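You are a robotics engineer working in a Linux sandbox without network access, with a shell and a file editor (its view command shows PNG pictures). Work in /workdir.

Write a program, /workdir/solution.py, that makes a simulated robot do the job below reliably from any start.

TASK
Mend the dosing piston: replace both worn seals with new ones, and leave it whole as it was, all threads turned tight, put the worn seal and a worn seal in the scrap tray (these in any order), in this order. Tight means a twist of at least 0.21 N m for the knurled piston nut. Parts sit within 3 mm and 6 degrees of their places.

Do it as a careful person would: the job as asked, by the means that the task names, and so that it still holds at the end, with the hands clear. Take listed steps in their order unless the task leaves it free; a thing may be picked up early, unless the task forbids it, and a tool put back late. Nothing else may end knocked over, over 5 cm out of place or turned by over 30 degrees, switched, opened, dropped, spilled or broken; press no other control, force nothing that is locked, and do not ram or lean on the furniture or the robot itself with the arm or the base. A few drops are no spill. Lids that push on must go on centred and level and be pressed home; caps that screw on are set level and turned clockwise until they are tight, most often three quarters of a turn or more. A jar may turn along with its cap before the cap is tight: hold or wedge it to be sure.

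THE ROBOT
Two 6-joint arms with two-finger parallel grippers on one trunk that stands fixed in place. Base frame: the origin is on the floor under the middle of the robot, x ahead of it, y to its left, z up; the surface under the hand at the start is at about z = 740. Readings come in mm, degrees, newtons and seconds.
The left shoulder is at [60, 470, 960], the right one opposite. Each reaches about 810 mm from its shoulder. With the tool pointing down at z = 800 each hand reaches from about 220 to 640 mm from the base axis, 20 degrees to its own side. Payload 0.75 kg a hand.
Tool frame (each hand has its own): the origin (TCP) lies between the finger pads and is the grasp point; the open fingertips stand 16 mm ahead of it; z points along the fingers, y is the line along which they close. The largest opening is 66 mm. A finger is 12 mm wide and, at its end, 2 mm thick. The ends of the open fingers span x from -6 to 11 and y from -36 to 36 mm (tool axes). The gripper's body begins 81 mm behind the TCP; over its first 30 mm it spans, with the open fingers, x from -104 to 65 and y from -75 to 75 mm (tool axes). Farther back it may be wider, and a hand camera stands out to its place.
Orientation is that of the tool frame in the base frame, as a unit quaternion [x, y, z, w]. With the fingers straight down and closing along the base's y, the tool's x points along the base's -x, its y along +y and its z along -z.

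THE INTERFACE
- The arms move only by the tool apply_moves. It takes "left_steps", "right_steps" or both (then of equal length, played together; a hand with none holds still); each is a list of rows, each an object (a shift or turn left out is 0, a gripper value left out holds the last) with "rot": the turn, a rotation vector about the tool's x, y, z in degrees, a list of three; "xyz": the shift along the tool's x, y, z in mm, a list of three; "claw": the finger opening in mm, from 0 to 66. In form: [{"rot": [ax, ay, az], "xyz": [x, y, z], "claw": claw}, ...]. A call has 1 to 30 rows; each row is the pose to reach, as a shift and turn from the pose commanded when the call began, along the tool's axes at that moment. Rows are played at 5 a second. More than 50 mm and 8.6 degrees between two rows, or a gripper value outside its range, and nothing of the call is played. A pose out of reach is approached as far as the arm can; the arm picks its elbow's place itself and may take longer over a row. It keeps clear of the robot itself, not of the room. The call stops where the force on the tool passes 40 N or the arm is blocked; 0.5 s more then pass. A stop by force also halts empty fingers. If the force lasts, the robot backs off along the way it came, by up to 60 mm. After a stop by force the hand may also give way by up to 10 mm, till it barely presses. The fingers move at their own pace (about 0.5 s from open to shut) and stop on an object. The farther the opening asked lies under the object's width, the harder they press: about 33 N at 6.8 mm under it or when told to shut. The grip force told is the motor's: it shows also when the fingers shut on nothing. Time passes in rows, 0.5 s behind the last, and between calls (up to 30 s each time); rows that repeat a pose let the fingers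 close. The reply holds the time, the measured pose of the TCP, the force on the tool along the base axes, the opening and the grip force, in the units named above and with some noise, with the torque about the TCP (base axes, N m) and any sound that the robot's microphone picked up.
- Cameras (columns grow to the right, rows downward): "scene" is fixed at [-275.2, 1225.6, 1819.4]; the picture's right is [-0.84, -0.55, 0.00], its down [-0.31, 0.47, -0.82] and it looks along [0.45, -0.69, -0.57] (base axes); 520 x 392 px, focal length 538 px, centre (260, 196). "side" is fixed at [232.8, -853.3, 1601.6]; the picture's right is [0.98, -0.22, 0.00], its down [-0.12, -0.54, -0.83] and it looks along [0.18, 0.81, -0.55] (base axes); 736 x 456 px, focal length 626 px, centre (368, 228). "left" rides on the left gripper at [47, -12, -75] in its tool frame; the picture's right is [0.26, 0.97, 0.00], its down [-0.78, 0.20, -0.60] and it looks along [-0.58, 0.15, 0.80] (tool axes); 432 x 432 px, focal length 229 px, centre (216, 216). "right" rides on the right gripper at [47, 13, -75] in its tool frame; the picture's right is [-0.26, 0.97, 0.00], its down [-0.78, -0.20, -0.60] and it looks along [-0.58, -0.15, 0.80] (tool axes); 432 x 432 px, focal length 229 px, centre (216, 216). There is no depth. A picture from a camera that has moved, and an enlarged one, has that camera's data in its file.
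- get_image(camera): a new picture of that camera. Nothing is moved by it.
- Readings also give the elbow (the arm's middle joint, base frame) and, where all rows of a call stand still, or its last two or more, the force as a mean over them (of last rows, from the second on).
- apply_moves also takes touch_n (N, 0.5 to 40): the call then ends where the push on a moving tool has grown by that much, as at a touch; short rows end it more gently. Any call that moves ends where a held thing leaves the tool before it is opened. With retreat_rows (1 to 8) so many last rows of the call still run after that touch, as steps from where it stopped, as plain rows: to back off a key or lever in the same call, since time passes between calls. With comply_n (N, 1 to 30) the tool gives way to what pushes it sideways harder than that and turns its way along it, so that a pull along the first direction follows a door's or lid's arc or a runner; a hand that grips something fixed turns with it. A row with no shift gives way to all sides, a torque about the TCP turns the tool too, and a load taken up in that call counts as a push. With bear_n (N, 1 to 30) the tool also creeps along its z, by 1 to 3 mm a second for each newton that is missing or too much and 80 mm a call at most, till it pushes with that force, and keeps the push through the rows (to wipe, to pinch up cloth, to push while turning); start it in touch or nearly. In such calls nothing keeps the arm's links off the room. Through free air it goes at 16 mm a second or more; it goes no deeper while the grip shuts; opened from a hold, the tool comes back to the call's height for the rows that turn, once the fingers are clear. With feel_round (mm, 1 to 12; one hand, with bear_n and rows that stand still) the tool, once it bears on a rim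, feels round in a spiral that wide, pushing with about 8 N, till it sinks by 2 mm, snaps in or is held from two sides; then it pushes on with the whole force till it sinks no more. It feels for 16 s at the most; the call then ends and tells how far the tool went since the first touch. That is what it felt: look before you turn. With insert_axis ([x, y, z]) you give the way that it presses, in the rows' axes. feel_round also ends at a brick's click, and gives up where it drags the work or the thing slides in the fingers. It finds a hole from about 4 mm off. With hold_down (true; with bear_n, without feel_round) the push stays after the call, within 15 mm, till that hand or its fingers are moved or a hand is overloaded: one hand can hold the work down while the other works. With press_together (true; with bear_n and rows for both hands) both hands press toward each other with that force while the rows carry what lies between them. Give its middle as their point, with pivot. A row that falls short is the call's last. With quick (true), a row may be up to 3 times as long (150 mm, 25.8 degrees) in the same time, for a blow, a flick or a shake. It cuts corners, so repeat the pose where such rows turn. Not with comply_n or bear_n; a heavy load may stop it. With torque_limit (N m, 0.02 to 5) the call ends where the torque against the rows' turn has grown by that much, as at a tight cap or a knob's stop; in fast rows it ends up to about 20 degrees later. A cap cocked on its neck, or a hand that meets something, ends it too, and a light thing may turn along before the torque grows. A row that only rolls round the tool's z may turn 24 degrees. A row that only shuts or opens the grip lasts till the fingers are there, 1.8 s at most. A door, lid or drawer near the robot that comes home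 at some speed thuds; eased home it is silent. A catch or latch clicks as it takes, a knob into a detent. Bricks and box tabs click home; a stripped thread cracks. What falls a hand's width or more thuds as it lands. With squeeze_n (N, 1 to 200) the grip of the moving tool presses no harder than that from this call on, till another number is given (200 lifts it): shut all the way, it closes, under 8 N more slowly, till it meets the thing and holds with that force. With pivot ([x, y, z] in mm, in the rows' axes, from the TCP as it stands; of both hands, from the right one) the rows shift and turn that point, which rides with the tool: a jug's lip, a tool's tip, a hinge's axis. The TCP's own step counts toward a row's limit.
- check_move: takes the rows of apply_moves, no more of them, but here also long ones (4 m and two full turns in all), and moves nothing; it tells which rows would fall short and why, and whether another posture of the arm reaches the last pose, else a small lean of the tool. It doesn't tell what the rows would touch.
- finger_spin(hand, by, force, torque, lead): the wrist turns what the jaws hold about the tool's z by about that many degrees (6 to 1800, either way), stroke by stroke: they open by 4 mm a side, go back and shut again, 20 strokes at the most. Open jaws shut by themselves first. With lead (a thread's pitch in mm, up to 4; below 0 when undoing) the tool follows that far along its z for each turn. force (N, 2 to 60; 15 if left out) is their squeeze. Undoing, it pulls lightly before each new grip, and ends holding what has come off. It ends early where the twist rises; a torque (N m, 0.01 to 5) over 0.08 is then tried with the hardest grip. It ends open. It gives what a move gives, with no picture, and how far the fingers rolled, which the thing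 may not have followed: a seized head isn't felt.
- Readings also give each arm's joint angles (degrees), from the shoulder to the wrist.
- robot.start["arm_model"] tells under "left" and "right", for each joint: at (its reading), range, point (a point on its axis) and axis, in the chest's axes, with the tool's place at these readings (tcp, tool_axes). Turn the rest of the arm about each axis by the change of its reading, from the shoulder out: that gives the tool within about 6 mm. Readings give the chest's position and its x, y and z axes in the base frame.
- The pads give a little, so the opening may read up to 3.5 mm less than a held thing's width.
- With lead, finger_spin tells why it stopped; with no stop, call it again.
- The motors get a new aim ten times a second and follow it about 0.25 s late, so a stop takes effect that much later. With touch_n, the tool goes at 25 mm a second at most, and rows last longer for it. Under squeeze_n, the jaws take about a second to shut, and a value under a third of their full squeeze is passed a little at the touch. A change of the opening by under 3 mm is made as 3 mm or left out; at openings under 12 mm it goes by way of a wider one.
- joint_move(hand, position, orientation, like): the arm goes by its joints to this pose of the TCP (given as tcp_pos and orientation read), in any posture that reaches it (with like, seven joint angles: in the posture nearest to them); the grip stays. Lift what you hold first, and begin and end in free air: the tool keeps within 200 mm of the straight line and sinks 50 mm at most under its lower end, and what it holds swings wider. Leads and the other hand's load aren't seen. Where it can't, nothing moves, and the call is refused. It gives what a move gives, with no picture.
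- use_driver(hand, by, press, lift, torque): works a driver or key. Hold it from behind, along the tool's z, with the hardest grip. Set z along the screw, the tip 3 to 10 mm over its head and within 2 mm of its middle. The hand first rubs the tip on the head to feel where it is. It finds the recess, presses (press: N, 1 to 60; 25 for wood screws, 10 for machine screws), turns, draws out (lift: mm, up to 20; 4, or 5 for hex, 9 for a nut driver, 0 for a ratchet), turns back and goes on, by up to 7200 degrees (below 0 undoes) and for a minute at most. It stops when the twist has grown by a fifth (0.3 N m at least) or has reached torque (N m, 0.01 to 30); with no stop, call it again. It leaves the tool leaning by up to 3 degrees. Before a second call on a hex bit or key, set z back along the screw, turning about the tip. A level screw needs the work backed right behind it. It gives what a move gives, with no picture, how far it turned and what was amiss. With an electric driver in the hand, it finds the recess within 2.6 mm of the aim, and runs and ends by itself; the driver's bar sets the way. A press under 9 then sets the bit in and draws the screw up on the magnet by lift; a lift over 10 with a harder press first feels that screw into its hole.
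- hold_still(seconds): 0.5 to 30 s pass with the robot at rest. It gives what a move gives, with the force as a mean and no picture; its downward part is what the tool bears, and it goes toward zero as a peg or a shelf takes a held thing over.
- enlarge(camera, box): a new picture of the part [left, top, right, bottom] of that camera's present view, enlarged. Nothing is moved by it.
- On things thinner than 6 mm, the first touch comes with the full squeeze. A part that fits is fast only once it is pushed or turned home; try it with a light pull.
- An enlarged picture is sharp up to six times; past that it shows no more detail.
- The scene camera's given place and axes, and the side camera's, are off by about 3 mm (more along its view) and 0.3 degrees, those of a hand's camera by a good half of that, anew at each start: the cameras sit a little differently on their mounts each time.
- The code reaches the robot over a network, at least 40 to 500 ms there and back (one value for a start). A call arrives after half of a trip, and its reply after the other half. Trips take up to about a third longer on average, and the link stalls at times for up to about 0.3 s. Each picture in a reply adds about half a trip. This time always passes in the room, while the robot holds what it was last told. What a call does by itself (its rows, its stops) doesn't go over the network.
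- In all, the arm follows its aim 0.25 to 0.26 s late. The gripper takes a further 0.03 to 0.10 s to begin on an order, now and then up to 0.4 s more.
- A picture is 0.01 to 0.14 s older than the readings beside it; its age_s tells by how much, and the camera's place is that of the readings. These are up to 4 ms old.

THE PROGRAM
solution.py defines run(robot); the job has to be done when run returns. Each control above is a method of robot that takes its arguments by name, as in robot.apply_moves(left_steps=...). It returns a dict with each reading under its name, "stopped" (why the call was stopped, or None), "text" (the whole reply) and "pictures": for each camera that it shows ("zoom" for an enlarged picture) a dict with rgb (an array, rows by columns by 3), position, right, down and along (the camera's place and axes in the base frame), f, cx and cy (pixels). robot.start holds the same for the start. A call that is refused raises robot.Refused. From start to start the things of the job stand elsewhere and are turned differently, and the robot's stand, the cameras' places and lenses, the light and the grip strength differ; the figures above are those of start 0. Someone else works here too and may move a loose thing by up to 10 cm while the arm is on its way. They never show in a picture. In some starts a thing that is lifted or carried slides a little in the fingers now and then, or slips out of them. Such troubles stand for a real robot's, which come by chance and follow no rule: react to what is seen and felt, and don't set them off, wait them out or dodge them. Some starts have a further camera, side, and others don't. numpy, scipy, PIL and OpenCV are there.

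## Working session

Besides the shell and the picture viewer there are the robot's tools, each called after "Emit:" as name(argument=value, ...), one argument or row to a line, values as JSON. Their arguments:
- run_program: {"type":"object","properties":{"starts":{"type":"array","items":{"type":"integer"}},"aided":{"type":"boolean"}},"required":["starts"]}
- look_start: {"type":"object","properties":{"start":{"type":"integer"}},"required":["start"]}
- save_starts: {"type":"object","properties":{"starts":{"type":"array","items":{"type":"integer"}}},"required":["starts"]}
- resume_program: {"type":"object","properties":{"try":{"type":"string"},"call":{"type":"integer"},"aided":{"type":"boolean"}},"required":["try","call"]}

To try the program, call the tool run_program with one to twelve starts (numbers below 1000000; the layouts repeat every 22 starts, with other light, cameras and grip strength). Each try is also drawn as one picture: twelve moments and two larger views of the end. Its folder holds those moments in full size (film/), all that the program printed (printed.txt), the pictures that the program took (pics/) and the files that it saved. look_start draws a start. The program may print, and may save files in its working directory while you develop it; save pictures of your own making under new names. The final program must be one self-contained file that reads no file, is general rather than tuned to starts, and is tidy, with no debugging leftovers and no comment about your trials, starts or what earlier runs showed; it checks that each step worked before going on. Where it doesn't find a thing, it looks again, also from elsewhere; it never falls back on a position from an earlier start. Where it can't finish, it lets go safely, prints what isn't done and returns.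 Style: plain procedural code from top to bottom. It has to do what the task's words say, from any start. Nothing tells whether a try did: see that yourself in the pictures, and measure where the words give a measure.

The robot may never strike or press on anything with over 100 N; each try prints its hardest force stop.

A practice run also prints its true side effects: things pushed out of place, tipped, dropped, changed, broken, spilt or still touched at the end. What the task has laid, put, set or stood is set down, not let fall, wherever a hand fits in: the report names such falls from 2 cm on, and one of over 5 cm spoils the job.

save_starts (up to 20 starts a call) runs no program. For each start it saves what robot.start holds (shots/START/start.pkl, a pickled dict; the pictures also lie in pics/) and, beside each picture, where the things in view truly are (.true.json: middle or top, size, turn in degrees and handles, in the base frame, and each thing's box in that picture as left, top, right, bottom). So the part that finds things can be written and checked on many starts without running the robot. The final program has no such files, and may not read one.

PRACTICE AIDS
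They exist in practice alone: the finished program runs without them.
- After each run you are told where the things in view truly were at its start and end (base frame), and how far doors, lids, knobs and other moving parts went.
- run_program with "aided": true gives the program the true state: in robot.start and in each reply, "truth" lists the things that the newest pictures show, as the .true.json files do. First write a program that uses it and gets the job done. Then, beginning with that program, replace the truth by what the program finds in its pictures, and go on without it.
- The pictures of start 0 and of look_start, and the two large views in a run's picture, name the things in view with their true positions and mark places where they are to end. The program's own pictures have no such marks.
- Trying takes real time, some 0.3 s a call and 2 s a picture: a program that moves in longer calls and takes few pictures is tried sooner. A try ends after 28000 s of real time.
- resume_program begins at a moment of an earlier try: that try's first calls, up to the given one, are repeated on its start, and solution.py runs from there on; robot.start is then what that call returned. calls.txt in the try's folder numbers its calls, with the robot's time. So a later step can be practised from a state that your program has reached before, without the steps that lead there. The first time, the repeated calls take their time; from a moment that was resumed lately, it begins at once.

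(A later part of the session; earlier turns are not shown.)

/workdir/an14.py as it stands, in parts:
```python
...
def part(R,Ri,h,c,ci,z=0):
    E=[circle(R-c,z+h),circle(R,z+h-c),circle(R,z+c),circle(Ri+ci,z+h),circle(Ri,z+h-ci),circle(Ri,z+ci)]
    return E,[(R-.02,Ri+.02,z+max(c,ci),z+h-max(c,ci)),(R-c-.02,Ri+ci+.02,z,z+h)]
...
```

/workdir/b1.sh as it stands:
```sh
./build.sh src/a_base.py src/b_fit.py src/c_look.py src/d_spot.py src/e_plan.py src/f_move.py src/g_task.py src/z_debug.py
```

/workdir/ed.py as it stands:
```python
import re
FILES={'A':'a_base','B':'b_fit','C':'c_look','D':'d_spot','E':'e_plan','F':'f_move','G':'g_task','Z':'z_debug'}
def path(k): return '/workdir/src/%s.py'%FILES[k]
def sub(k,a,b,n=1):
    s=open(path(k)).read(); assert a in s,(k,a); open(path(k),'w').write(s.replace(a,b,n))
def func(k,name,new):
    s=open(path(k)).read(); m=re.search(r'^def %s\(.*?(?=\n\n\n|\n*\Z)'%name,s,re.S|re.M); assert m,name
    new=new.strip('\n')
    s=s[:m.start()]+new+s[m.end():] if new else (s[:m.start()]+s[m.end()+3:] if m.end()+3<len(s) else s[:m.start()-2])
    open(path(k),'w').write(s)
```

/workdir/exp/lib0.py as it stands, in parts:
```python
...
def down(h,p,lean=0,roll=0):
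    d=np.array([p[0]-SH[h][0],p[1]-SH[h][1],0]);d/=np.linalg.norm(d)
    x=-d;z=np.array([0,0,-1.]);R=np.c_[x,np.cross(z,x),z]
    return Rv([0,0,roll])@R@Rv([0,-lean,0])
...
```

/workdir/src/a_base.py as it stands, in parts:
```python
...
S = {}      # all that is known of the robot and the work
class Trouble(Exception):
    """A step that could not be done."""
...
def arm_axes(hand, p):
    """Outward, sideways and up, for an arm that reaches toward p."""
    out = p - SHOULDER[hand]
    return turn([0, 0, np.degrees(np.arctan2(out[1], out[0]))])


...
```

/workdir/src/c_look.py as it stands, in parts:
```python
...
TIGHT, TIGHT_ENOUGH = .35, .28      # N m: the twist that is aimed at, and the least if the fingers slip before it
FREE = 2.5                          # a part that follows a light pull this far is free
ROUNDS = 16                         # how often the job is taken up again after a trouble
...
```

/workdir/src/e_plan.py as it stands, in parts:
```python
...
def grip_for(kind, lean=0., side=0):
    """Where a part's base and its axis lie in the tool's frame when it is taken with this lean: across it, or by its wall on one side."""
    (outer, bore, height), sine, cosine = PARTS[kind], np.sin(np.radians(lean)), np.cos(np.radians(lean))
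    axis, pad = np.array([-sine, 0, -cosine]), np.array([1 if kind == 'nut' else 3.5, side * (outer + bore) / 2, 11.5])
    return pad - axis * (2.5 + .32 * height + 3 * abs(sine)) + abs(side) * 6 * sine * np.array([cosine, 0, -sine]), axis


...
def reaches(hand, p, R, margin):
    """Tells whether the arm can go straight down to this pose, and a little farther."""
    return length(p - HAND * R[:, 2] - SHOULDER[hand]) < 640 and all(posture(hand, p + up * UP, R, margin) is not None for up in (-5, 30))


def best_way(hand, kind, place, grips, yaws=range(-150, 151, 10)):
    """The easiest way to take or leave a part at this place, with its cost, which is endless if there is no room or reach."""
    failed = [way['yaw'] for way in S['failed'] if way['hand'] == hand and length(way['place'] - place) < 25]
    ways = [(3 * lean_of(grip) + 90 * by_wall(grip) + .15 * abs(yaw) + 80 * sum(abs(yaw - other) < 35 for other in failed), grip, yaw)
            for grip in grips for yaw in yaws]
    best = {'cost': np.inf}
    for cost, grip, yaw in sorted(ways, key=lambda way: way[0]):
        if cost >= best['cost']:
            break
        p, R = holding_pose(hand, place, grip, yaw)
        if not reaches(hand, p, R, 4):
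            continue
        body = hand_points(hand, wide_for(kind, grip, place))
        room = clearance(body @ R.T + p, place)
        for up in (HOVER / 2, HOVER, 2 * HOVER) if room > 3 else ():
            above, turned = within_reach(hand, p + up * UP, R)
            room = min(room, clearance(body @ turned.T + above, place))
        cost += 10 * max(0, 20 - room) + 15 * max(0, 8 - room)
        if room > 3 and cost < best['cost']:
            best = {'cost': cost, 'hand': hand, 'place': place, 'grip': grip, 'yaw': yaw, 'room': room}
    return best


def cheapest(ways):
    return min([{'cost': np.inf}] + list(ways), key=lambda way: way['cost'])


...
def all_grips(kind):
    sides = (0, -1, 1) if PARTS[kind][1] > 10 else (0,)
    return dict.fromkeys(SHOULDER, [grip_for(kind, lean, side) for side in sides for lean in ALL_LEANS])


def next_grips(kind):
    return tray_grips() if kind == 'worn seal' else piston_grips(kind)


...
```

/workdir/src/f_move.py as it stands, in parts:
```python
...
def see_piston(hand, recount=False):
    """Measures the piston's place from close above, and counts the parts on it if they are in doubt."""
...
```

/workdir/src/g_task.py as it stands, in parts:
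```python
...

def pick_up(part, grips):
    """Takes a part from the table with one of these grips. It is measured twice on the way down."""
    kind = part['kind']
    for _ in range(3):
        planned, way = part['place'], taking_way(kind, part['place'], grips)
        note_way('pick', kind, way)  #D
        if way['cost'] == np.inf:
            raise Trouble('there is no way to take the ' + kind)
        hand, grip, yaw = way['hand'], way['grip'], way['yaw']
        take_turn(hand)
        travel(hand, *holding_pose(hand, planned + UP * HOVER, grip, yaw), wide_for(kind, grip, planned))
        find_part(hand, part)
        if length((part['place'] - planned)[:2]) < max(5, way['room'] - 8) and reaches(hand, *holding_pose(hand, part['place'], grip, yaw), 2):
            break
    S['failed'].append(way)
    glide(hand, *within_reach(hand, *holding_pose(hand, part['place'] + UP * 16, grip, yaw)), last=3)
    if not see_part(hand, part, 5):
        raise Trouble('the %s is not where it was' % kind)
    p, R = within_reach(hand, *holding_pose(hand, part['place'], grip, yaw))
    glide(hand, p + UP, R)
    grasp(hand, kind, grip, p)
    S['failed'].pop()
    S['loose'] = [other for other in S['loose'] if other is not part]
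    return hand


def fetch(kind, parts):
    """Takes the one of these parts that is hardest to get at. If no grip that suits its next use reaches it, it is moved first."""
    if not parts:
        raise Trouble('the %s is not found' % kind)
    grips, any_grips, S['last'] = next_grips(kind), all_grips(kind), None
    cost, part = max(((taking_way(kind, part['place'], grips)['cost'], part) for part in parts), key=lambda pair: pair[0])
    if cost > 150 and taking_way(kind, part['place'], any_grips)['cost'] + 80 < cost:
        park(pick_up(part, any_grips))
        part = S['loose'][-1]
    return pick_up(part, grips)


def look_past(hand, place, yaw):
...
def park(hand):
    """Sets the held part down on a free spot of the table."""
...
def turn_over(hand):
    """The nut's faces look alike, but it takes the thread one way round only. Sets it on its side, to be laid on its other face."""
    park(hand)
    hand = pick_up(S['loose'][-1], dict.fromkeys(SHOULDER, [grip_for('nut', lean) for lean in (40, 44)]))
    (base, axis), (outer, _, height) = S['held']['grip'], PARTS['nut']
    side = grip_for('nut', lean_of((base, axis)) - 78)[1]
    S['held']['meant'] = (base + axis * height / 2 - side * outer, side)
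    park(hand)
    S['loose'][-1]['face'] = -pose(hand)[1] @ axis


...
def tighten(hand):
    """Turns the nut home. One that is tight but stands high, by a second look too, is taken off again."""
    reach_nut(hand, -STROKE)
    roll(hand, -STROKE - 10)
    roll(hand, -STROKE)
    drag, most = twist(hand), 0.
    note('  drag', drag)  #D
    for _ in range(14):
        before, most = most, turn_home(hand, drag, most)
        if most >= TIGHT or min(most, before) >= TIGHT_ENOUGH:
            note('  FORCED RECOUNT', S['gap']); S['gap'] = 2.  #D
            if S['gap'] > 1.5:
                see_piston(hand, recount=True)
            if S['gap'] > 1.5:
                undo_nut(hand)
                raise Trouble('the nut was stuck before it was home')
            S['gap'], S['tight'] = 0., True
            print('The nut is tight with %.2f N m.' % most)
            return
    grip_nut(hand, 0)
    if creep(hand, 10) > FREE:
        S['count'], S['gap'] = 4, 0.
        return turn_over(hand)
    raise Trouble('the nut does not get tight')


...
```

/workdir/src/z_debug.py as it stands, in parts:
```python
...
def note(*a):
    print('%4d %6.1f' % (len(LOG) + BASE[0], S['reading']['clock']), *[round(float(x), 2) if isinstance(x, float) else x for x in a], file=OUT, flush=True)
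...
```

```bash
cd /workdir && python3 - <<'E'
from ed import *
sub('G', """            note('  FORCED RECOUNT', S['gap']); S['gap'] = 2.  #D
            if S['gap'] > 1.5:
                see_piston(hand, recount=True)
            if S['gap'] > 1.5:
""", """            note('  GAP', S['gap'])  #D
            if S['gap'] > HOME:
                see_piston(hand, recount=True)
            if S['gap'] > HOME:
""")
sub('C', "FREE = 2.5  ", "HOME = 3.                           # a nut that stands no higher than this over its seat is home\nFREE = 2.5  ")
sub('E', """        cost += 10 * max(0, 20 - room) + 15 * max(0, 8 - room)
""", """        cost += 10 * max(0, 20 - room) + 15 * max(0, 8 - room) + 80 * (not reaches(hand, p + 10 * arm_axes(hand, p)[:, 0], R, 4))
""")
sub('E', '''    """The easiest way to take or leave a part at this place, with its cost, which is endless if there is no room or reach."""''',
 '''    """The easiest way to take or leave a part at this place. Its cost is high with little room or reach to spare, and endless with none."""''')
func('E','taking_way','''
def taking_way(part, grips, spare=None):
    """The easiest way to take a part with one of the grips that are listed for each hand, or with a spare one if that is much easier."""
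    ways = [best_way(hand, part['kind'], part['place'], grips[hand]) for hand in grips]
    way = cheapest(dict(way, cost=way['cost'] + 60 * (way.get('hand') != S['active'])) for way in ways)
    other = taking_way(part, spare) if spare and way['cost'] > 150 else way
    return dict(other, spare=True) if other['cost'] + 80 < way['cost'] else way
''')
sub('G', '''def pick_up(part, grips):
    """Takes a part from the table with one of these grips. It is measured twice on the way down."""''',
'''def pick_up(part, grips, spare=None):
    """Takes a part from the table, and gives the way in which it did. The part is measured twice on the way down."""''')
sub('G', "taking_way(kind, part['place'], grips)\n", "taking_way(part, grips, spare)\n")
sub('G', "if other is not part]\n    return hand", "if other is not part]\n    return way")
func('G','fetch','''
def fetch(kind, parts):
    """Takes the one of these parts that is hardest to get at. If no grip that suits its next use reaches it, it is moved first."""
    if not parts:
        raise Trouble('the %s is not found' % kind)
    grips, S['last'] = next_grips(kind), None
    way = pick_up(max(parts, key=lambda part: taking_way(part, grips)['cost']), grips, all_grips(kind))
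    if 'spare' in way:
        park(way['hand'])
        way = pick_up(S['loose'][-1], grips)
    return way['hand']
''')
sub('G', "[grip_for('nut', lean) for lean in (40, 44)]))\n", "[grip_for('nut', lean) for lean in (40, 44)]))['hand']\n")
E
grep -n "taking_way\|pick_up" src/*.py; python3 final.py; bash b1.sh; grep -n "CHECKPOINT" runs/042_start420/log.txt | sed -n 8,10p; awk '/CHECKPOINT build 4/{f=1} f' runs/042_start412/log.txt | grep -v "settled\|shut\| turn " | sed 's/  */ /g' | cut -c1-130 | head -32
```

```text
src/e_plan.py:144:def taking_way(part, grips, spare=None):
src/e_plan.py:148:    other = taking_way(part, spare) if spare and way['cost'] > 150 else way
src/g_task.py:61:def pick_up(part, grips, spare=None):
src/g_task.py:65:        planned, way = part['place'], taking_way(part, grips, spare)
src/g_task.py:92:    way = pick_up(max(parts, key=lambda part: taking_way(part, grips)['cost']), grips, all_grips(kind))
src/g_task.py:95:        way = pick_up(S['loose'][-1], grips)
src/g_task.py:207:    hand = pick_up(S['loose'][-1], dict.fromkeys(SHOULDER, [grip_for('nut', lean) for lean in (40, 44)]))['hand']
undefined set() unused {'run', '_'}
1593 lines, longest 152
131: 292  520.6 CHECKPOINT build 1
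148: 326  572.9 CHECKPOINT build 2
162: 341  612.4 CHECKPOINT build 2
 400 540.2 CHECKPOINT build 4
 400 540.2 PICK nut left [320. 52. 744.] cost 18 lean 6 yaw 0 room 25
 403 548.2 measure [0.08 0.93 0.79] [-0.05 -1.48] 0.85 [ 5.57 -0.21 -4.91]
 405 550.0 measure [ 0.62 0.73 -0.6 ] [ 0.18 -0.47] 0.83 [ 5.07 -0.13 -4.91]
 411 557.9 held [ 1.94 0.17 20.41] [0.12 0.17 1.02] [-5.82 -0.35] 0.87
 411 557.9 measure [-1.11 1.53 -0.57] [-0.71 -0.95] 0.64 [ 6.52 0.16 -4.94]
 414 561.5 held [ 1.99 0.21 20.41] [ 0.05 0.04 -0. ] [-5.95 -0.47] 0.86
 414 561.5 through [-0.37 -0.21 0.19] [0.73 0.93] 0.73
 426 572.1 crept -8.61 [-0.2 -0.3 -5.7] 9.0 4.3
 426 572.1 entered [-0.5 -0.22 -3.59]
 427 574.2 started 0.1
 431 577.4 crept 10 [-0.1 0.3 0.3] 8.0 -5.0
 436 585.8 stack [0.34 0.36 0.39 0.42 0.52 0.44 0.39 0.57 0.65 0.64 0.58]
 436 585.8 measure [-0.17 -0.17 2.22] [-0.02 -0.35] 0.65 [ 6.58 -0.74 -4.88]
 436 585.8 CHECKPOINT build 5
 438 591.1 measure [-0.1 0.03 -0.2 ] [0.05 0.07] 0.65 [ 6.6 -0.83 -4.88]
 442 600.1 drag 0.03
 444 601.1 nut [-0.46 -0.76 6.27] 0.78 [-0.56 0.1 27.3 ] [ 2.89 -3.59]
 458 617.0 nut [-0.24 -0.62 5.33] 0.77 [-1.66 -0.3 27.2 ] [ 2.49 -3.41]
 478 637.8 nut [-0.32 -0.51 1.16] 0.72 [-1.96 -0.2 31.7 ] [ 2.4 -2.84]
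 494 655.2 nut [-0.22 -0.8 2.48] 0.76 [-1.86 -0.4 23.8 ] [ 2.15 -2.44]
 509 671.6 nut [-0.24 -0.71 2.76] 0.78 [-1.06 -0.5 24.3 ] [ 2.05 -1.69]
 523 688.4 nut [-0.12 -0.88 0.3 ] 0.78 [-1.96 -0.3 21.3 ] [ 2.12 -3.51]
 538 704.9 nut [-0.22 -0.74 -2.33] 0.75 [-1.56 -0.7 22. ] [ 2.19 -3.1 ]
 557 722.5 FORCED RECOUNT -3.41
 560 727.9 stack [0.4 0.41 0.37 0.48 0.56 0.64 0.56 0.51 0.45 0.39 0.36]
 560 727.9 measure [-0.46 0.26 -1.89] [-0.16 -0.43] 0.64 [ 6.36 -0.43 -4.9 ]
 560 727.9 CHECKPOINT scrap
 560 727.9 PICK worn seal left [250. -80. 744.] cost 25 lean 4 yaw -90 room 21
 563 741.2 measure [-2.71 -2.01 3.02] [ 0.74 -1.73] 0.86 [ 4.5 -0.66 -4.88]
 565 743.1 measure [ 0.87 0.36 -0.74] [-0.13 -0.42] 0.8 [ 4.13 -0.42 -4.89]
 571 755.5 tray rim [ 1.07 -4.76 -0.93] [ 0.01 -0.01 0.27] 0.75
```

```bash
cd /workdir && echo "042_start420 326" > resume.txt
```

```text
(no output)
```

Emit:
resume_program(
  try="042_start420",
  call=326,
  aided=true,
)

```text
start 420: the program ran to its end; ended at 1078 s after 306 calls; force stops 0; side effects: none; picture: runs/043_start420/film.png
truly, at the start (base frame, mm): new seal middle [363.0, -94.0, 745.0], turned 148.0 degrees; guide ring middle [392.0, 63.0, 834.0], turned -90.0 degrees; new seal middle [466.0, -128.0, 745.0], turned 30.0 degrees; follower plate middle [392.0, 63.0, 858.0], turned -90.0 degrees; knurled piston nut middle [392.0, 63.0, 872.0], turned -90.0 degrees; worn seal middle [392.0, 63.0, 820.0], turned -90.0 degrees; worn seal middle [392.0, 63.0, 847.0], turned -90.0 degrees; scrap top [410.0, 191.0, 744.0], turned -69.0 degrees; scrap tray middle [410.0, 191.0, 754.0], turned -69.0 degrees; coil plug middle [327.0, 343.0, 754.0], turned -90.0 degrees; knurled coil nut middle [262.0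, 343.0, 748.0], turned 90.0 degrees; bronze silencer middle [404.0, 367.0, 770.0], turned -90.0 degrees; pressure gauge middle [460.0, 367.0, 778.0], turned -90.0 degrees; piston leaflet middle [625.0, 71.0, 873.0], turned -90.0 degrees; white spares box left front ear middle [280.0, -215.0, 741.0], turned to -0.0 degrees (shut 90.0, open 0.0); coil plug middle [327.0, 402.0, 754.0], turned -90.0 degrees
truly, at the end (base frame, mm): new seal middle [392.0, 63.0, 847.0], turned 38.0 degrees; guide ring middle [392.0, 63.0, 834.0], turned -126.0 degrees; new seal middle [392.0, 63.0, 820.0], turned 38.0 degrees; follower plate middle [391.0, 62.0, 858.0], turned 98.0 degrees; knurled piston nut middle [392.0, 62.0, 872.0], turned -14.0 degrees; worn seal middle [386.0, 181.0, 749.0], turned 10.0 degrees; worn seal middle [439.0, 200.0, 749.0], turned -43.0 degrees; scrap top [411.0, 189.0, 744.0], turned -69.0 degrees; seal tin middle [272.0, -533.0, 750.0], turned -78.0 degrees; knurled coil nut middle [262.0, 463.0, 748.0], turned 90.0 degrees; coil plug middle [327.0, 463.0, 754.0], turned -90.0 degrees; knurled coil nut middle [262.0, 403.0, 748.0], turned 90.0 degrees; coil plug middle [327.0, 402.0, 754.0], turned -90.0 degrees; bronze silencer middle [404.0, 437.0, 770.0], turned -90.0 degrees; white spares box right front ear middle [280.0, -430.0, 741.0], turned to -0.0 degrees (shut 90.0, open 0.0); fuse carton middle [362.0, -537.0, 750.0], turned -96.0 degrees
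truly, parts that move: white spares box left front ear turns from 90 (shut) to 0 (open) degrees: -0 at the start, -0 to -0 on the way, -0 at the end; white spares box right front ear turns from 90 (shut) to 0 (open) degrees: -0 at the start, -0 to -0 on the way, -0 at the end; white spares box right side turns from 90 (shut) to 0 (open) degrees: -0 at the start, -0 to -0 on the way, -0 at the end; white spares box wall top turns from 90 (shut) to 0 (open) degrees: -0 at the start, -0 to -0 on the way, -0 at the end; white spares box front wall turns from 90 (shut) to 0 (open) degrees: -0 at the start, -0 to -0 on the way, -0 at the end; white spares box left side turns from 90 (shut) to 0 (open) degrees: -0 at the start, -0 to -0 on the way, -0 at the end; white spares box left back ear turns from 90 (shut) to 0 (open) degrees: 0 at the start, 0 to 0 on the way, 0 at the end; white spares box inner wall turns from 90 (shut) to 0 (open) degrees: -0 at the start, -0 to -0 on the way, -0 at the end
The nut is tight with 0.35 N m.
The piston is mended and the worn seals are in the scrap tray.
```

```bash
cd /workdir && grep "PARK\|PICK\|TROUBLE\|TRAY\|GAP" runs/043_start420/log.txt | sed 's/  */ /g' | cut -c1-150; grep -h "PICK\|PARK\|TRAY" runs/042_*/log.txt runs/039_*/log.txt runs/036_*/log.txt | grep -v none | awk '{for(i=1;i<=NF;i++) if($i=="room") print $3, $(i+1)}' | sort | awk '{k=$1" "($2<6?"a<6":$2<10?"b<10":$2<15?"c<15":"d"); n[k]++} END{for(k in n) print k,n[k]}' | sort; grep -h "TROUBLE" runs/03[4-9]_*/log.txt runs/04*/log.txt | sed 's/.*TROUBLE//' | cut -c1-70 | sort | uniq -c | sort -rn
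```

```text
 326 572.9 PICK new seal left [363. -88. 743.] cost 122 lean 14 yaw 0 room 24
 329 577.8 PICK new seal left [364. -93. 743.] cost 59 lean 20 yaw 0 room 24
 341 597.2 PARK new seal left [267. 214. 743.] cost 107 lean 20 yaw -110 room 20
 355 621.6 PICK new seal left [266. 215. 743.] cost 7 lean -2 yaw 10 room 20
 390 673.9 PICK follower plate left [209. 4. 743.] cost 162 lean 14 yaw -110 room 9
 430 739.8 PICK nut left [289. -8. 743.] cost 3 lean 0 yaw -20 room 25
 560 943.9 GAP -0.78
 560 943.9 PICK worn seal left [260. -75. 743.] cost 34 lean 8 yaw -70 room 21
 578 975.6 TRAY worn seal left [383. 182. 747.] cost 196 lean 8 yaw -80 room 6
 590 995.6 PICK worn seal left [280. 116. 743.] cost 1 lean 0 yaw -10 room 21
 605 1023.5 TRAY worn seal left [440. 200. 747.] cost 175 lean 0 yaw 30 room 5
PARK b<10 1
PARK c<15 2
PARK d 188
PICK a<6 2
PICK b<10 6
PICK c<15 10
PICK d 265
TRAY a<6 52
TRAY b<10 12
     15  there is no way to take the new seal
     15  a call was refused (66.1 is not a number from 0 to 66)
      5  the guide ring is not where it was
      4  the follower plate slipped out of the fingers
      3  the nut slipped out of the fingers
      2  the worn seal is not where it was
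      2  the nut was stuck before it was home
      2  the new seal is not where it was
      2  the guide ring slipped out of the fingers
      1  the worn seal slipped out of the fingers
      1  the nut is not where it was
      1  the new seal hung askew on the spindle
      1  the follower plate is not where it was
```

Emit:
run_program(
  starts=[425,447,469,427,449,442,464,435,440,438,436,422],
  aided=true,
)

```text
start 425: the program ran to its end; ended at 1747 s after 938 calls; force stops 0; side effects: none; picture: runs/044_start425/film.png
truly, at the start (base frame, mm): new seal middle [321.0, -21.0, 745.0], turned 166.0 degrees; guide ring middle [427.0, -127.0, 834.0], turned -135.0 degrees; new seal middle [356.0, -205.0, 745.0], turned 29.0 degrees; follower plate middle [427.0, -127.0, 858.0], turned -135.0 degrees; knurled piston nut middle [427.0, -127.0, 872.0], turned -135.0 degrees; worn seal middle [427.0, -127.0, 820.0], turned -135.0 degrees; worn seal middle [427.0, -127.0, 847.0], turned -135.0 degrees; scrap top [515.0, -2.0, 744.0], turned -140.0 degrees; scrap tray middle [515.0, -2.0, 754.0], turned -140.0 degrees; knurled coil nut middle [534.0, 163.0, 748.0], turned 45.0 degrees; coil plug middle [579.0, 117.0, 754.0], turned -135.0 degrees; knurled coil nut middle [576.0, 205.0, 748.0], turned 45.0 degrees; bronze silencer middle [652.0, 80.0, 770.0], turned -135.0 degrees; coil plug middle [622.0, 159.0, 754.0], turned -135.0 degrees; white spares box left side middle [217.0, -309.0, 741.0], turned to -0.0 degrees (shut 90.0, open 0.0); white spares box left front ear middle [152.0, -244.0, 741.0], turned to -0.0 degrees (shut 90.0, open 0.0)
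truly, at the end (base frame, mm): new seal middle [427.0, -127.0, 847.0], turned -166.0 degrees; guide ring middle [427.0, -127.0, 834.0], turned -139.0 degrees; new seal middle [428.0, -127.0, 820.0], turned 60.0 degrees; follower plate middle [428.0, -127.0, 858.0], turned -131.0 degrees; knurled piston nut middle [427.0, -127.0, 871.0], turned -99.0 degrees; worn seal middle [504.0, 16.0, 760.0], turned -42.0 degrees; worn seal middle [499.0, 15.0, 749.0], turned -73.0 degrees; scrap top [515.0, -3.0, 744.0], turned -140.0 degrees; white spares box lid middle [268.0, -512.0, 741.0], turned to -0.0 degrees (shut 90.0, open 0.0); white spares box back wall middle [207.0, -450.0, 741.0], turned to -0.0 degrees (shut 90.0, open 0.0); white spares box left lid wing middle [338.0, -446.0, 741.0], turned to 0.0 degrees (shut 90.0, open 0.0); white spares box left back ear middle [282.0, -374.0, 741.0], turned to 0.0 degrees (shut 90.0, open 0.0); white spares box lid flap middle [326.0, -570.0, 741.0], turned to 0.0 degrees (shut 90.0, open 0.0); white spares box right lid wing middle [202.0, -582.0, 741.0], turned to 0.0 degrees (shut 90.0, open 0.0); white spares box middle [141.0, -385.0, 741.0], turned -135.0 degrees; white spares box left side middle [217.0, -309.0, 741.0], turned to -0.0 degrees (shut 90.0, open 0.0)
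truly, parts that move: white spares box left side turns from 90 (shut) to 0 (open) degrees: -0 at the start, -0 to -0 on the way, -0 at the end; white spares box left front ear turns from 90 (shut) to 0 (open) degrees: -0 at the start, -0 to -0 on the way, -0 at the end; white spares box left back ear turns from 90 (shut) to 0 (open) degrees: 0 at the start, 0 to 0 on the way, 0 at the end; white spares box left lid wing turns from 90 (shut) to 0 (open) degrees: 0 at the start, 0 to 0 on the way, 0 at the end; white spares box back wall turns from 90 (shut) to 0 (open) degrees: -0 at the start, -0 to -0 on the way, -0 at the end; white spares box lid turns from 90 (shut) to 0 (open) degrees: -0 at the start, -0 to -0 on the way, -0 at the end; white spares box lid flap turns from 90 (shut) to 0 (open) degrees: 0 at the start, 0 to 0 on the way, 0 at the end; white spares box right lid wing turns from 90 (shut) to 0 (open) degrees: 0 at the start, 0 to 0 on the way, 0 at the end
The nut is tight with 0.43 N m.
Trouble: the worn seal is not where it was. Taking stock again.
Trouble: there is no way to take the tilted worn seal. Taking stock again.
Trouble: the worn seal is not where it was. Taking stock again.
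Not done: laying both worn seals in the scrap tray.

start 447: the program ran to its end; ended at 879 s after 553 calls; force stops 0; side effects: none; picture: runs/044_start447/film.png
truly, at the start (base frame, mm): new seal middle [321.0, -21.0, 745.0], turned 166.0 degrees; guide ring middle [427.0, -127.0, 834.0], turned -135.0 degrees; new seal middle [356.0, -205.0, 745.0], turned 29.0 degrees; follower plate middle [427.0, -127.0, 858.0], turned -135.0 degrees; knurled piston nut middle [427.0, -127.0, 872.0], turned -135.0 degrees; worn seal middle [427.0, -127.0, 820.0], turned -135.0 degrees; worn seal middle [427.0, -127.0, 847.0], turned -135.0 degrees; scrap top [515.0, -2.0, 744.0], turned -140.0 degrees; piston leaflet middle [598.0, -320.0, 873.0], turned -129.0 degrees; scrap tray middle [515.0, -2.0, 754.0], turned -140.0 degrees; knurled coil nut middle [534.0, 163.0, 748.0], turned 45.0 degrees; white spares box left back ear middle [282.0, -374.0, 741.0], turned to 0.0 degrees (shut 90.0, open 0.0); white spares box left side middle [217.0, -309.0, 741.0], turned to -0.0 degrees (shut 90.0, open 0.0); coil plug middle [579.0, 117.0, 754.0], turned -135.0 degrees; white spares box left lid wing middle [338.0, -446.0, 741.0], turned to 0.0 degrees (shut 90.0, open 0.0); knurled coil nut middle [576.0, 205.0, 748.0], turned 45.0 degrees
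truly, at the end (base frame, mm): new seal middle [428.0, -127.0, 847.0], turned 157.0 degrees; guide ring middle [427.0, -127.0, 834.0], turned -139.0 degrees; new seal middle [428.0, -127.0, 820.0], turned 60.0 degrees; follower plate middle [428.0, -127.0, 858.0], turned -139.0 degrees; knurled piston nut middle [427.0, -127.0, 871.0], turned -101.0 degrees; worn seal middle [502.0, 13.0, 749.0], turned -25.0 degrees; worn seal middle [537.0, -23.0, 749.0], turned -127.0 degrees; scrap top [515.0, -4.0, 744.0], turned -140.0 degrees; white spares box lid middle [268.0, -512.0, 741.0], turned to -0.0 degrees (shut 90.0, open 0.0); white spares box back wall middle [207.0, -450.0, 741.0], turned to -0.0 degrees (shut 90.0, open 0.0); white spares box left lid wing middle [338.0, -446.0, 741.0], turned to 0.0 degrees (shut 90.0, open 0.0); white spares box left back ear middle [282.0, -374.0, 741.0], turned to 0.0 degrees (shut 90.0, open 0.0); white spares box lid flap middle [326.0, -570.0, 741.0], turned to 0.0 degrees (shut 90.0, open 0.0); white spares box right lid wing middle [202.0, -582.0, 741.0], turned to 0.0 degrees (shut 90.0, open 0.0); white spares box middle [141.0, -385.0, 741.0], turned -135.0 degrees; white spares box left side middle [217.0, -309.0, 741.0], turned to -0.0 degrees (shut 90.0, open 0.0)
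truly, parts that move: white spares box left back ear turns from 90 (shut) to 0 (open) degrees: 0 at the start, 0 to 0 on the way, 0 at the end; white spares box left side turns from 90 (shut) to 0 (open) degrees: -0 at the start, -0 to -0 on the way, -0 at the end; white spares box left lid wing turns from 90 (shut) to 0 (open) degrees: 0 at the start, 0 to 0 on the way, 0 at the end; white spares box back wall turns from 90 (shut) to 0 (open) degrees: -0 at the start, -0 to -0 on the way, -0 at the end; white spares box lid turns from 90 (shut) to 0 (open) degrees: -0 at the start, -0 to -0 on the way, -0 at the end; white spares box lid flap turns from 90 (shut) to 0 (open) degrees: 0 at the start, 0 to 0 on the way, 0 at the end; white spares box left front ear turns from 90 (shut) to 0 (open) degrees: -0 at the start, -0 to -0 on the way, -0 at the end; white spares box right lid wing turns from 90 (shut) to 0 (open) degrees: 0 at the start, 0 to 0 on the way, 0 at the end
The nut is tight with 0.38 N m.
The piston is mended and the worn seals are in the scrap tray.

start 469: the program ran to its end; ended at 1900 s after 916 calls; force stops 0; side effects: none; picture: runs/044_start469/film.png
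truly, at the start (base frame, mm): new seal middle [321.0, -21.0, 745.0], turned 166.0 degrees; guide ring middle [427.0, -127.0, 834.0], turned -135.0 degrees; new seal middle [356.0, -206.0, 745.0], turned 29.0 degrees; follower plate middle [427.0, -127.0, 858.0], turned -135.0 degrees; knurled piston nut middle [427.0, -127.0, 872.0], turned -135.0 degrees; worn seal middle [427.0, -127.0, 820.0], turned -135.0 degrees; worn seal middle [427.0, -127.0, 847.0], turned -135.0 degrees; scrap top [515.0, -3.0, 744.0], turned -140.0 degrees; piston leaflet middle [598.0, -320.0, 873.0], turned -129.0 degrees; white spares box left side middle [217.0, -309.0, 741.0], turned to -0.0 degrees (shut 90.0, open 0.0); white spares box left back ear middle [282.0, -375.0, 741.0], turned to 0.0 degrees (shut 90.0, open 0.0); white spares box left lid wing middle [338.0, -446.0, 741.0], turned to 0.0 degrees (shut 90.0, open 0.0); scrap tray middle [515.0, -3.0, 754.0], turned -140.0 degrees; knurled coil nut middle [534.0, 163.0, 748.0], turned 45.0 degrees; white spares box middle [141.0, -385.0, 741.0], turned -135.0 degrees; white spares box back wall middle [206.0, -451.0, 741.0], turned to -0.0 degrees (shut 90.0, open 0.0)
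truly, at the end (base frame, mm): new seal middle [427.0, -127.0, 847.0], turned 156.0 degrees; guide ring middle [428.0, -127.0, 834.0], turned -139.0 degrees; new seal middle [428.0, -127.0, 820.0], turned 59.0 degrees; follower plate middle [428.0, -127.0, 858.0], turned -141.0 degrees; knurled piston nut middle [427.0, -127.0, 871.0], turned 152.0 degrees; worn seal middle [503.0, 16.0, 760.0], turned 51.0 degrees; worn seal middle [504.0, 18.0, 749.0], turned -71.0 degrees; scrap top [518.0, -4.0, 744.0], turned -140.0 degrees; white spares box lid middle [268.0, -512.0, 741.0], turned to -0.0 degrees (shut 90.0, open 0.0); white spares box back wall middle [206.0, -451.0, 741.0], turned to -0.0 degrees (shut 90.0, open 0.0); white spares box left lid wing middle [338.0, -446.0, 741.0], turned to 0.0 degrees (shut 90.0, open 0.0); white spares box left back ear middle [282.0, -375.0, 741.0], turned to 0.0 degrees (shut 90.0, open 0.0); white spares box lid flap middle [326.0, -570.0, 741.0], turned to 0.0 degrees (shut 90.0, open 0.0); white spares box right lid wing middle [202.0, -582.0, 741.0], turned to 0.0 degrees (shut 90.0, open 0.0); white spares box middle [141.0, -385.0, 741.0], turned -135.0 degrees; white spares box left side middle [217.0, -309.0, 741.0], turned to -0.0 degrees (shut 90.0, open 0.0)
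truly, parts that move: white spares box left side turns from 90 (shut) to 0 (open) degrees: -0 at the start, -0 to -0 on the way, -0 at the end; white spares box left back ear turns from 90 (shut) to 0 (open) degrees: 0 at the start, 0 to 0 on the way, 0 at the end; white spares box left lid wing turns from 90 (shut) to 0 (open) degrees: 0 at the start, 0 to 0 on the way, 0 at the end; white spares box back wall turns from 90 (shut) to 0 (open) degrees: -0 at the start, -0 to -0 on the way, -0 at the end; white spares box lid turns from 90 (shut) to 0 (open) degrees: -0 at the start, -0 to -0 on the way, -0 at the end; white spares box left front ear turns from 90 (shut) to 0 (open) degrees: -0 at the start, -0 to -0 on the way, -0 at the end; white spares box lid flap turns from 90 (shut) to 0 (open) degrees: 0 at the start, 0 to 0 on the way, 0 at the end; white spares box right lid wing turns from 90 (shut) to 0 (open) degrees: 0 at the start, 0 to 0 on the way, 0 at the end
Trouble: the nut slipped out of the fingers. Taking stock again.
Trouble: the nut is not where it was. Taking stock again.
The nut is tight with 0.38 N m.
Trouble: the worn seal is not where it was. Taking stock again.
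Not done: laying both worn seals in the scrap tray.

start 427: the program ran to its end; ended at 705 s after 558 calls; force stops 0; side effects: none; picture: runs/044_start427/film.png
truly, at the start (base frame, mm): new seal middle [274.0, -51.0, 745.0], turned -144.0 degrees; guide ring middle [392.0, -162.0, 834.0], turned -135.0 degrees; new seal middle [432.0, -264.0, 745.0], turned -130.0 degrees; follower plate middle [392.0, -162.0, 858.0], turned -135.0 degrees; knurled piston nut middle [392.0, -162.0, 872.0], turned -135.0 degrees; worn seal middle [392.0, -162.0, 820.0], turned -135.0 degrees; worn seal middle [392.0, -162.0, 847.0], turned -135.0 degrees; scrap top [424.0, -46.0, 744.0], turned -125.0 degrees; scrap tray middle [424.0, -46.0, 754.0], turned -125.0 degrees; knurled coil nut middle [498.0, 128.0, 748.0], turned 45.0 degrees; coil plug middle [544.0, 82.0, 754.0], turned -135.0 degrees; piston leaflet middle [574.0, -346.0, 873.0], turned -140.0 degrees; bronze silencer middle [616.0, 45.0, 770.0], turned -135.0 degrees; white spares box left side middle [182.0, -345.0, 741.0], turned to -0.0 degrees (shut 90.0, open 0.0); knurled coil nut middle [541.0, 170.0, 748.0], turned 45.0 degrees; white spares box left back ear middle [246.0, -410.0, 741.0], turned to 0.0 degrees (shut 90.0, open 0.0)
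truly, at the end (base frame, mm): new seal middle [392.0, -162.0, 847.0], turned -157.0 degrees; guide ring middle [392.0, -162.0, 834.0], turned -138.0 degrees; new seal middle [392.0, -163.0, 820.0], turned -168.0 degrees; follower plate middle [392.0, -163.0, 858.0], turned -141.0 degrees; knurled piston nut middle [392.0, -162.0, 871.0], turned -107.0 degrees; worn seal middle [407.0, -32.0, 749.0], turned 177.0 degrees; worn seal middle [452.0, -63.0, 749.0], turned 178.0 degrees; scrap top [426.0, -44.0, 744.0], turned -124.0 degrees; white spares box left lid wing middle [303.0, -482.0, 741.0], turned to 0.0 degrees (shut 90.0, open 0.0); white spares box left back ear middle [246.0, -410.0, 741.0], turned to 0.0 degrees (shut 90.0, open 0.0); white spares box lid middle [233.0, -547.0, 741.0], turned to -0.0 degrees (shut 90.0, open 0.0); white spares box back wall middle [171.0, -486.0, 741.0], turned to -0.0 degrees (shut 90.0, open 0.0); white spares box left side middle [182.0, -345.0, 741.0], turned to -0.0 degrees (shut 90.0, open 0.0); white spares box lid flap middle [291.0, -606.0, 741.0], turned to 0.0 degrees (shut 90.0, open 0.0); white spares box middle [106.0, -421.0, 741.0], turned -135.0 degrees; white spares box right lid wing middle [167.0, -617.0, 741.0], turned to 0.0 degrees (shut 90.0, open 0.0)
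truly, parts that move: white spares box left side turns from 90 (shut) to 0 (open) degrees: -0 at the start, -0 to -0 on the way, -0 at the end; white spares box left back ear turns from 90 (shut) to 0 (open) degrees: 0 at the start, 0 to 0 on the way, 0 at the end; white spares box left lid wing turns from 90 (shut) to 0 (open) degrees: 0 at the start, 0 to 0 on the way, 0 at the end; white spares box back wall turns from 90 (shut) to 0 (open) degrees: -0 at the start, -0 to -0 on the way, -0 at the end; white spares box lid turns from 90 (shut) to 0 (open) degrees: -0 at the start, -0 to -0 on the way, -0 at the end; white spares box lid flap turns from 90 (shut) to 0 (open) degrees: 0 at the start, 0 to 0 on the way, 0 at the end; white spares box right lid wing turns from 90 (shut) to 0 (open) degrees: 0 at the start, 0 to 0 on the way, 0 at the end
The nut is tight with 0.49 N m.
The piston is mended and the worn seals are in the scrap tray.

start 449: the program ran to its end; ended at 770 s after 535 calls; force stops 0; side effects: none; picture: runs/044_start449/film.png
truly, at the start (base frame, mm): new seal middle [274.0, -51.0, 745.0], turned -144.0 degrees; guide ring middle [392.0, -162.0, 834.0], turned -135.0 degrees; new seal middle [432.0, -264.0, 745.0], turned -130.0 degrees; follower plate middle [392.0, -162.0, 858.0], turned -135.0 degrees; knurled piston nut middle [392.0, -162.0, 872.0], turned -135.0 degrees; worn seal middle [392.0, -162.0, 820.0], turned -135.0 degrees; worn seal middle [392.0, -162.0, 847.0], turned -135.0 degrees; scrap top [424.0, -46.0, 744.0], turned -125.0 degrees; scrap tray middle [424.0, -46.0, 754.0], turned -125.0 degrees; knurled coil nut middle [498.0, 128.0, 748.0], turned 45.0 degrees; coil plug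 middle [544.0, 82.0, 754.0], turned -135.0 degrees; white spares box left side middle [182.0, -345.0, 741.0], turned to -0.0 degrees (shut 90.0, open 0.0); white spares box left back ear middle [246.0, -410.0, 741.0], turned to 0.0 degrees (shut 90.0, open 0.0); piston leaflet middle [574.0, -346.0, 873.0], turned -140.0 degrees; knurled coil nut middle [541.0, 170.0, 748.0], turned 45.0 degrees; bronze silencer middle [616.0, 45.0, 770.0], turned -135.0 degrees
truly, at the end (base frame, mm): new seal middle [392.0, -163.0, 847.0], turned -153.0 degrees; guide ring middle [392.0, -162.0, 834.0], turned -138.0 degrees; new seal middle [392.0, -163.0, 820.0], turned 113.0 degrees; follower plate middle [392.0, -163.0, 858.0], turned -137.0 degrees; knurled piston nut middle [392.0, -162.0, 872.0], turned -83.0 degrees; worn seal middle [453.0, -59.0, 749.0], turned 148.0 degrees; worn seal middle [401.0, -28.0, 749.0], turned -175.0 degrees; scrap top [428.0, -42.0, 744.0], turned -125.0 degrees; white spares box left lid wing middle [303.0, -482.0, 741.0], turned to 0.0 degrees (shut 90.0, open 0.0); white spares box left back ear middle [246.0, -410.0, 741.0], turned to 0.0 degrees (shut 90.0, open 0.0); white spares box lid middle [233.0, -547.0, 741.0], turned to -0.0 degrees (shut 90.0, open 0.0); white spares box back wall middle [171.0, -486.0, 741.0], turned to -0.0 degrees (shut 90.0, open 0.0); white spares box left side middle [182.0, -345.0, 741.0], turned to -0.0 degrees (shut 90.0, open 0.0); white spares box lid flap middle [291.0, -606.0, 741.0], turned to 0.0 degrees (shut 90.0, open 0.0); white spares box middle [106.0, -421.0, 741.0], turned -135.0 degrees; white spares box right lid wing middle [167.0, -617.0, 741.0], turned to 0.0 degrees (shut 90.0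, open 0.0)
truly, parts that move: white spares box left side turns from 90 (shut) to 0 (open) degrees: -0 at the start, -0 to -0 on the way, -0 at the end; white spares box left back ear turns from 90 (shut) to 0 (open) degrees: 0 at the start, 0 to 0 on the way, 0 at the end; white spares box left lid wing turns from 90 (shut) to 0 (open) degrees: 0 at the start, 0 to 0 on the way, 0 at the end; white spares box back wall turns from 90 (shut) to 0 (open) degrees: -0 at the start, -0 to -0 on the way, -0 at the end; white spares box lid turns from 90 (shut) to 0 (open) degrees: -0 at the start, -0 to -0 on the way, -0 at the end; white spares box lid flap turns from 90 (shut) to 0 (open) degrees: 0 at the start, 0 to 0 on the way, 0 at the end; white spares box right lid wing turns from 90 (shut) to 0 (open) degrees: 0 at the start, 0 to 0 on the way, 0 at the end
The nut is tight with 0.40 N m.
The piston is mended and the worn seals are in the scrap tray.

start 442: the program ran to its end; ended at 1058 s after 603 calls; force stops 0; side effects: none; picture: runs/044_start442/film.png
truly, at the start (base frame, mm): new seal middle [363.0, -94.0, 745.0], turned 148.0 degrees; guide ring middle [392.0, 63.0, 834.0], turned -90.0 degrees; new seal middle [466.0, -128.0, 745.0], turned 30.0 degrees; follower plate middle [392.0, 63.0, 858.0], turned -90.0 degrees; knurled piston nut middle [392.0, 63.0, 872.0], turned -90.0 degrees; worn seal middle [392.0, 63.0, 820.0], turned -90.0 degrees; worn seal middle [392.0, 63.0, 847.0], turned -90.0 degrees; scrap top [410.0, 191.0, 744.0], turned -69.0 degrees; scrap tray middle [410.0, 191.0, 754.0], turned -69.0 degrees; bronze silencer middle [404.0, 367.0, 770.0], turned -90.0 degrees; pressure gauge middle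 [460.0, 367.0, 778.0], turned -90.0 degrees; coil plug middle [327.0, 343.0, 754.0], turned -90.0 degrees; white spares box left front ear middle [280.0, -215.0, 741.0], turned to -0.0 degrees (shut 90.0, open 0.0); knurled coil nut middle [262.0, 343.0, 748.0], turned 90.0 degrees; coil plug middle [327.0, 402.0, 754.0], turned -90.0 degrees; white spares box left side middle [372.0, -215.0, 741.0], turned to -0.0 degrees (shut 90.0, open 0.0)
truly, at the end (base frame, mm): new seal middle [392.0, 63.0, 847.0], turned 136.0 degrees; guide ring middle [392.0, 62.0, 834.0], turned 98.0 degrees; new seal middle [392.0, 62.0, 820.0], turned 35.0 degrees; follower plate middle [393.0, 63.0, 858.0], turned -61.0 degrees; knurled piston nut middle [392.0, 63.0, 872.0], turned -33.0 degrees; worn seal middle [388.0, 178.0, 749.0], turned -159.0 degrees; worn seal middle [438.0, 201.0, 749.0], turned -54.0 degrees; scrap top [413.0, 189.0, 744.0], turned -69.0 degrees; knurled coil nut middle [262.0, 463.0, 748.0], turned 90.0 degrees; coil plug middle [327.0, 463.0, 754.0], turned -90.0 degrees; seal tin middle [272.0, -533.0, 750.0], turned -78.0 degrees; knurled coil nut middle [262.0, 403.0, 748.0], turned 90.0 degrees; coil plug middle [327.0, 402.0, 754.0], turned -90.0 degrees; bronze silencer middle [404.0, 437.0, 770.0], turned -90.0 degrees; white spares box right front ear middle [280.0, -430.0, 741.0], turned to -0.0 degrees (shut 90.0, open 0.0); fuse carton middle [362.0, -537.0, 750.0], turned -96.0 degrees
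truly, parts that move: white spares box left front ear turns from 90 (shut) to 0 (open) degrees: -0 at the start, -0 to -0 on the way, -0 at the end; white spares box left side turns from 90 (shut) to 0 (open) degrees: -0 at the start, -0 to -0 on the way, -0 at the end; white spares box right front ear turns from 90 (shut) to 0 (open) degrees: -0 at the start, -0 to -0 on the way, -0 at the end; white spares box right side turns from 90 (shut) to 0 (open) degrees: -0 at the start, -0 to -0 on the way, -0 at the end; white spares box wall top turns from 90 (shut) to 0 (open) degrees: -0 at the start, -0 to -0 on the way, -0 at the end; white spares box front wall turns from 90 (shut) to 0 (open) degrees: -0 at the start, -0 to -0 on the way, -0 at the end; white spares box left back ear turns from 90 (shut) to 0 (open) degrees: 0 at the start, 0 to 0 on the way, 0 at the end; white spares box inner wall turns from 90 (shut) to 0 (open) degrees: -0 at the start, -0 to -0 on the way, -0 at the end
The nut is tight with 0.37 N m.
The piston is mended and the worn seals are in the scrap tray.

start 464: the program ran to its end; ended at 853 s after 613 calls; force stops 0; side effects: none; picture: runs/044_start464/film.png
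truly, at the start (base frame, mm): new seal middle [363.0, -94.0, 745.0], turned 148.0 degrees; guide ring middle [392.0, 63.0, 834.0], turned -90.0 degrees; new seal middle [466.0, -128.0, 745.0], turned 30.0 degrees; follower plate middle [392.0, 63.0, 858.0], turned -90.0 degrees; knurled piston nut middle [392.0, 63.0, 872.0], turned -90.0 degrees; worn seal middle [392.0, 63.0, 820.0], turned -90.0 degrees; worn seal middle [392.0, 63.0, 847.0], turned -90.0 degrees; scrap top [410.0, 191.0, 744.0], turned -69.0 degrees; scrap tray middle [410.0, 191.0, 754.0], turned -69.0 degrees; bronze silencer middle [404.0, 367.0, 770.0], turned -90.0 degrees; pressure gauge middle [460.0, 367.0, 778.0], turned -90.0 degrees; coil plug middle [327.0, 343.0, 754.0], turned -90.0 degrees; white spares box left front ear middle [280.0, -215.0, 741.0], turned to -0.0 degrees (shut 90.0, open 0.0); knurled coil nut middle [262.0, 343.0, 748.0], turned 90.0 degrees; white spares box left side middle [372.0, -215.0, 741.0], turned to -0.0 degrees (shut 90.0, open 0.0); coil plug middle [327.0, 402.0, 754.0], turned -90.0 degrees
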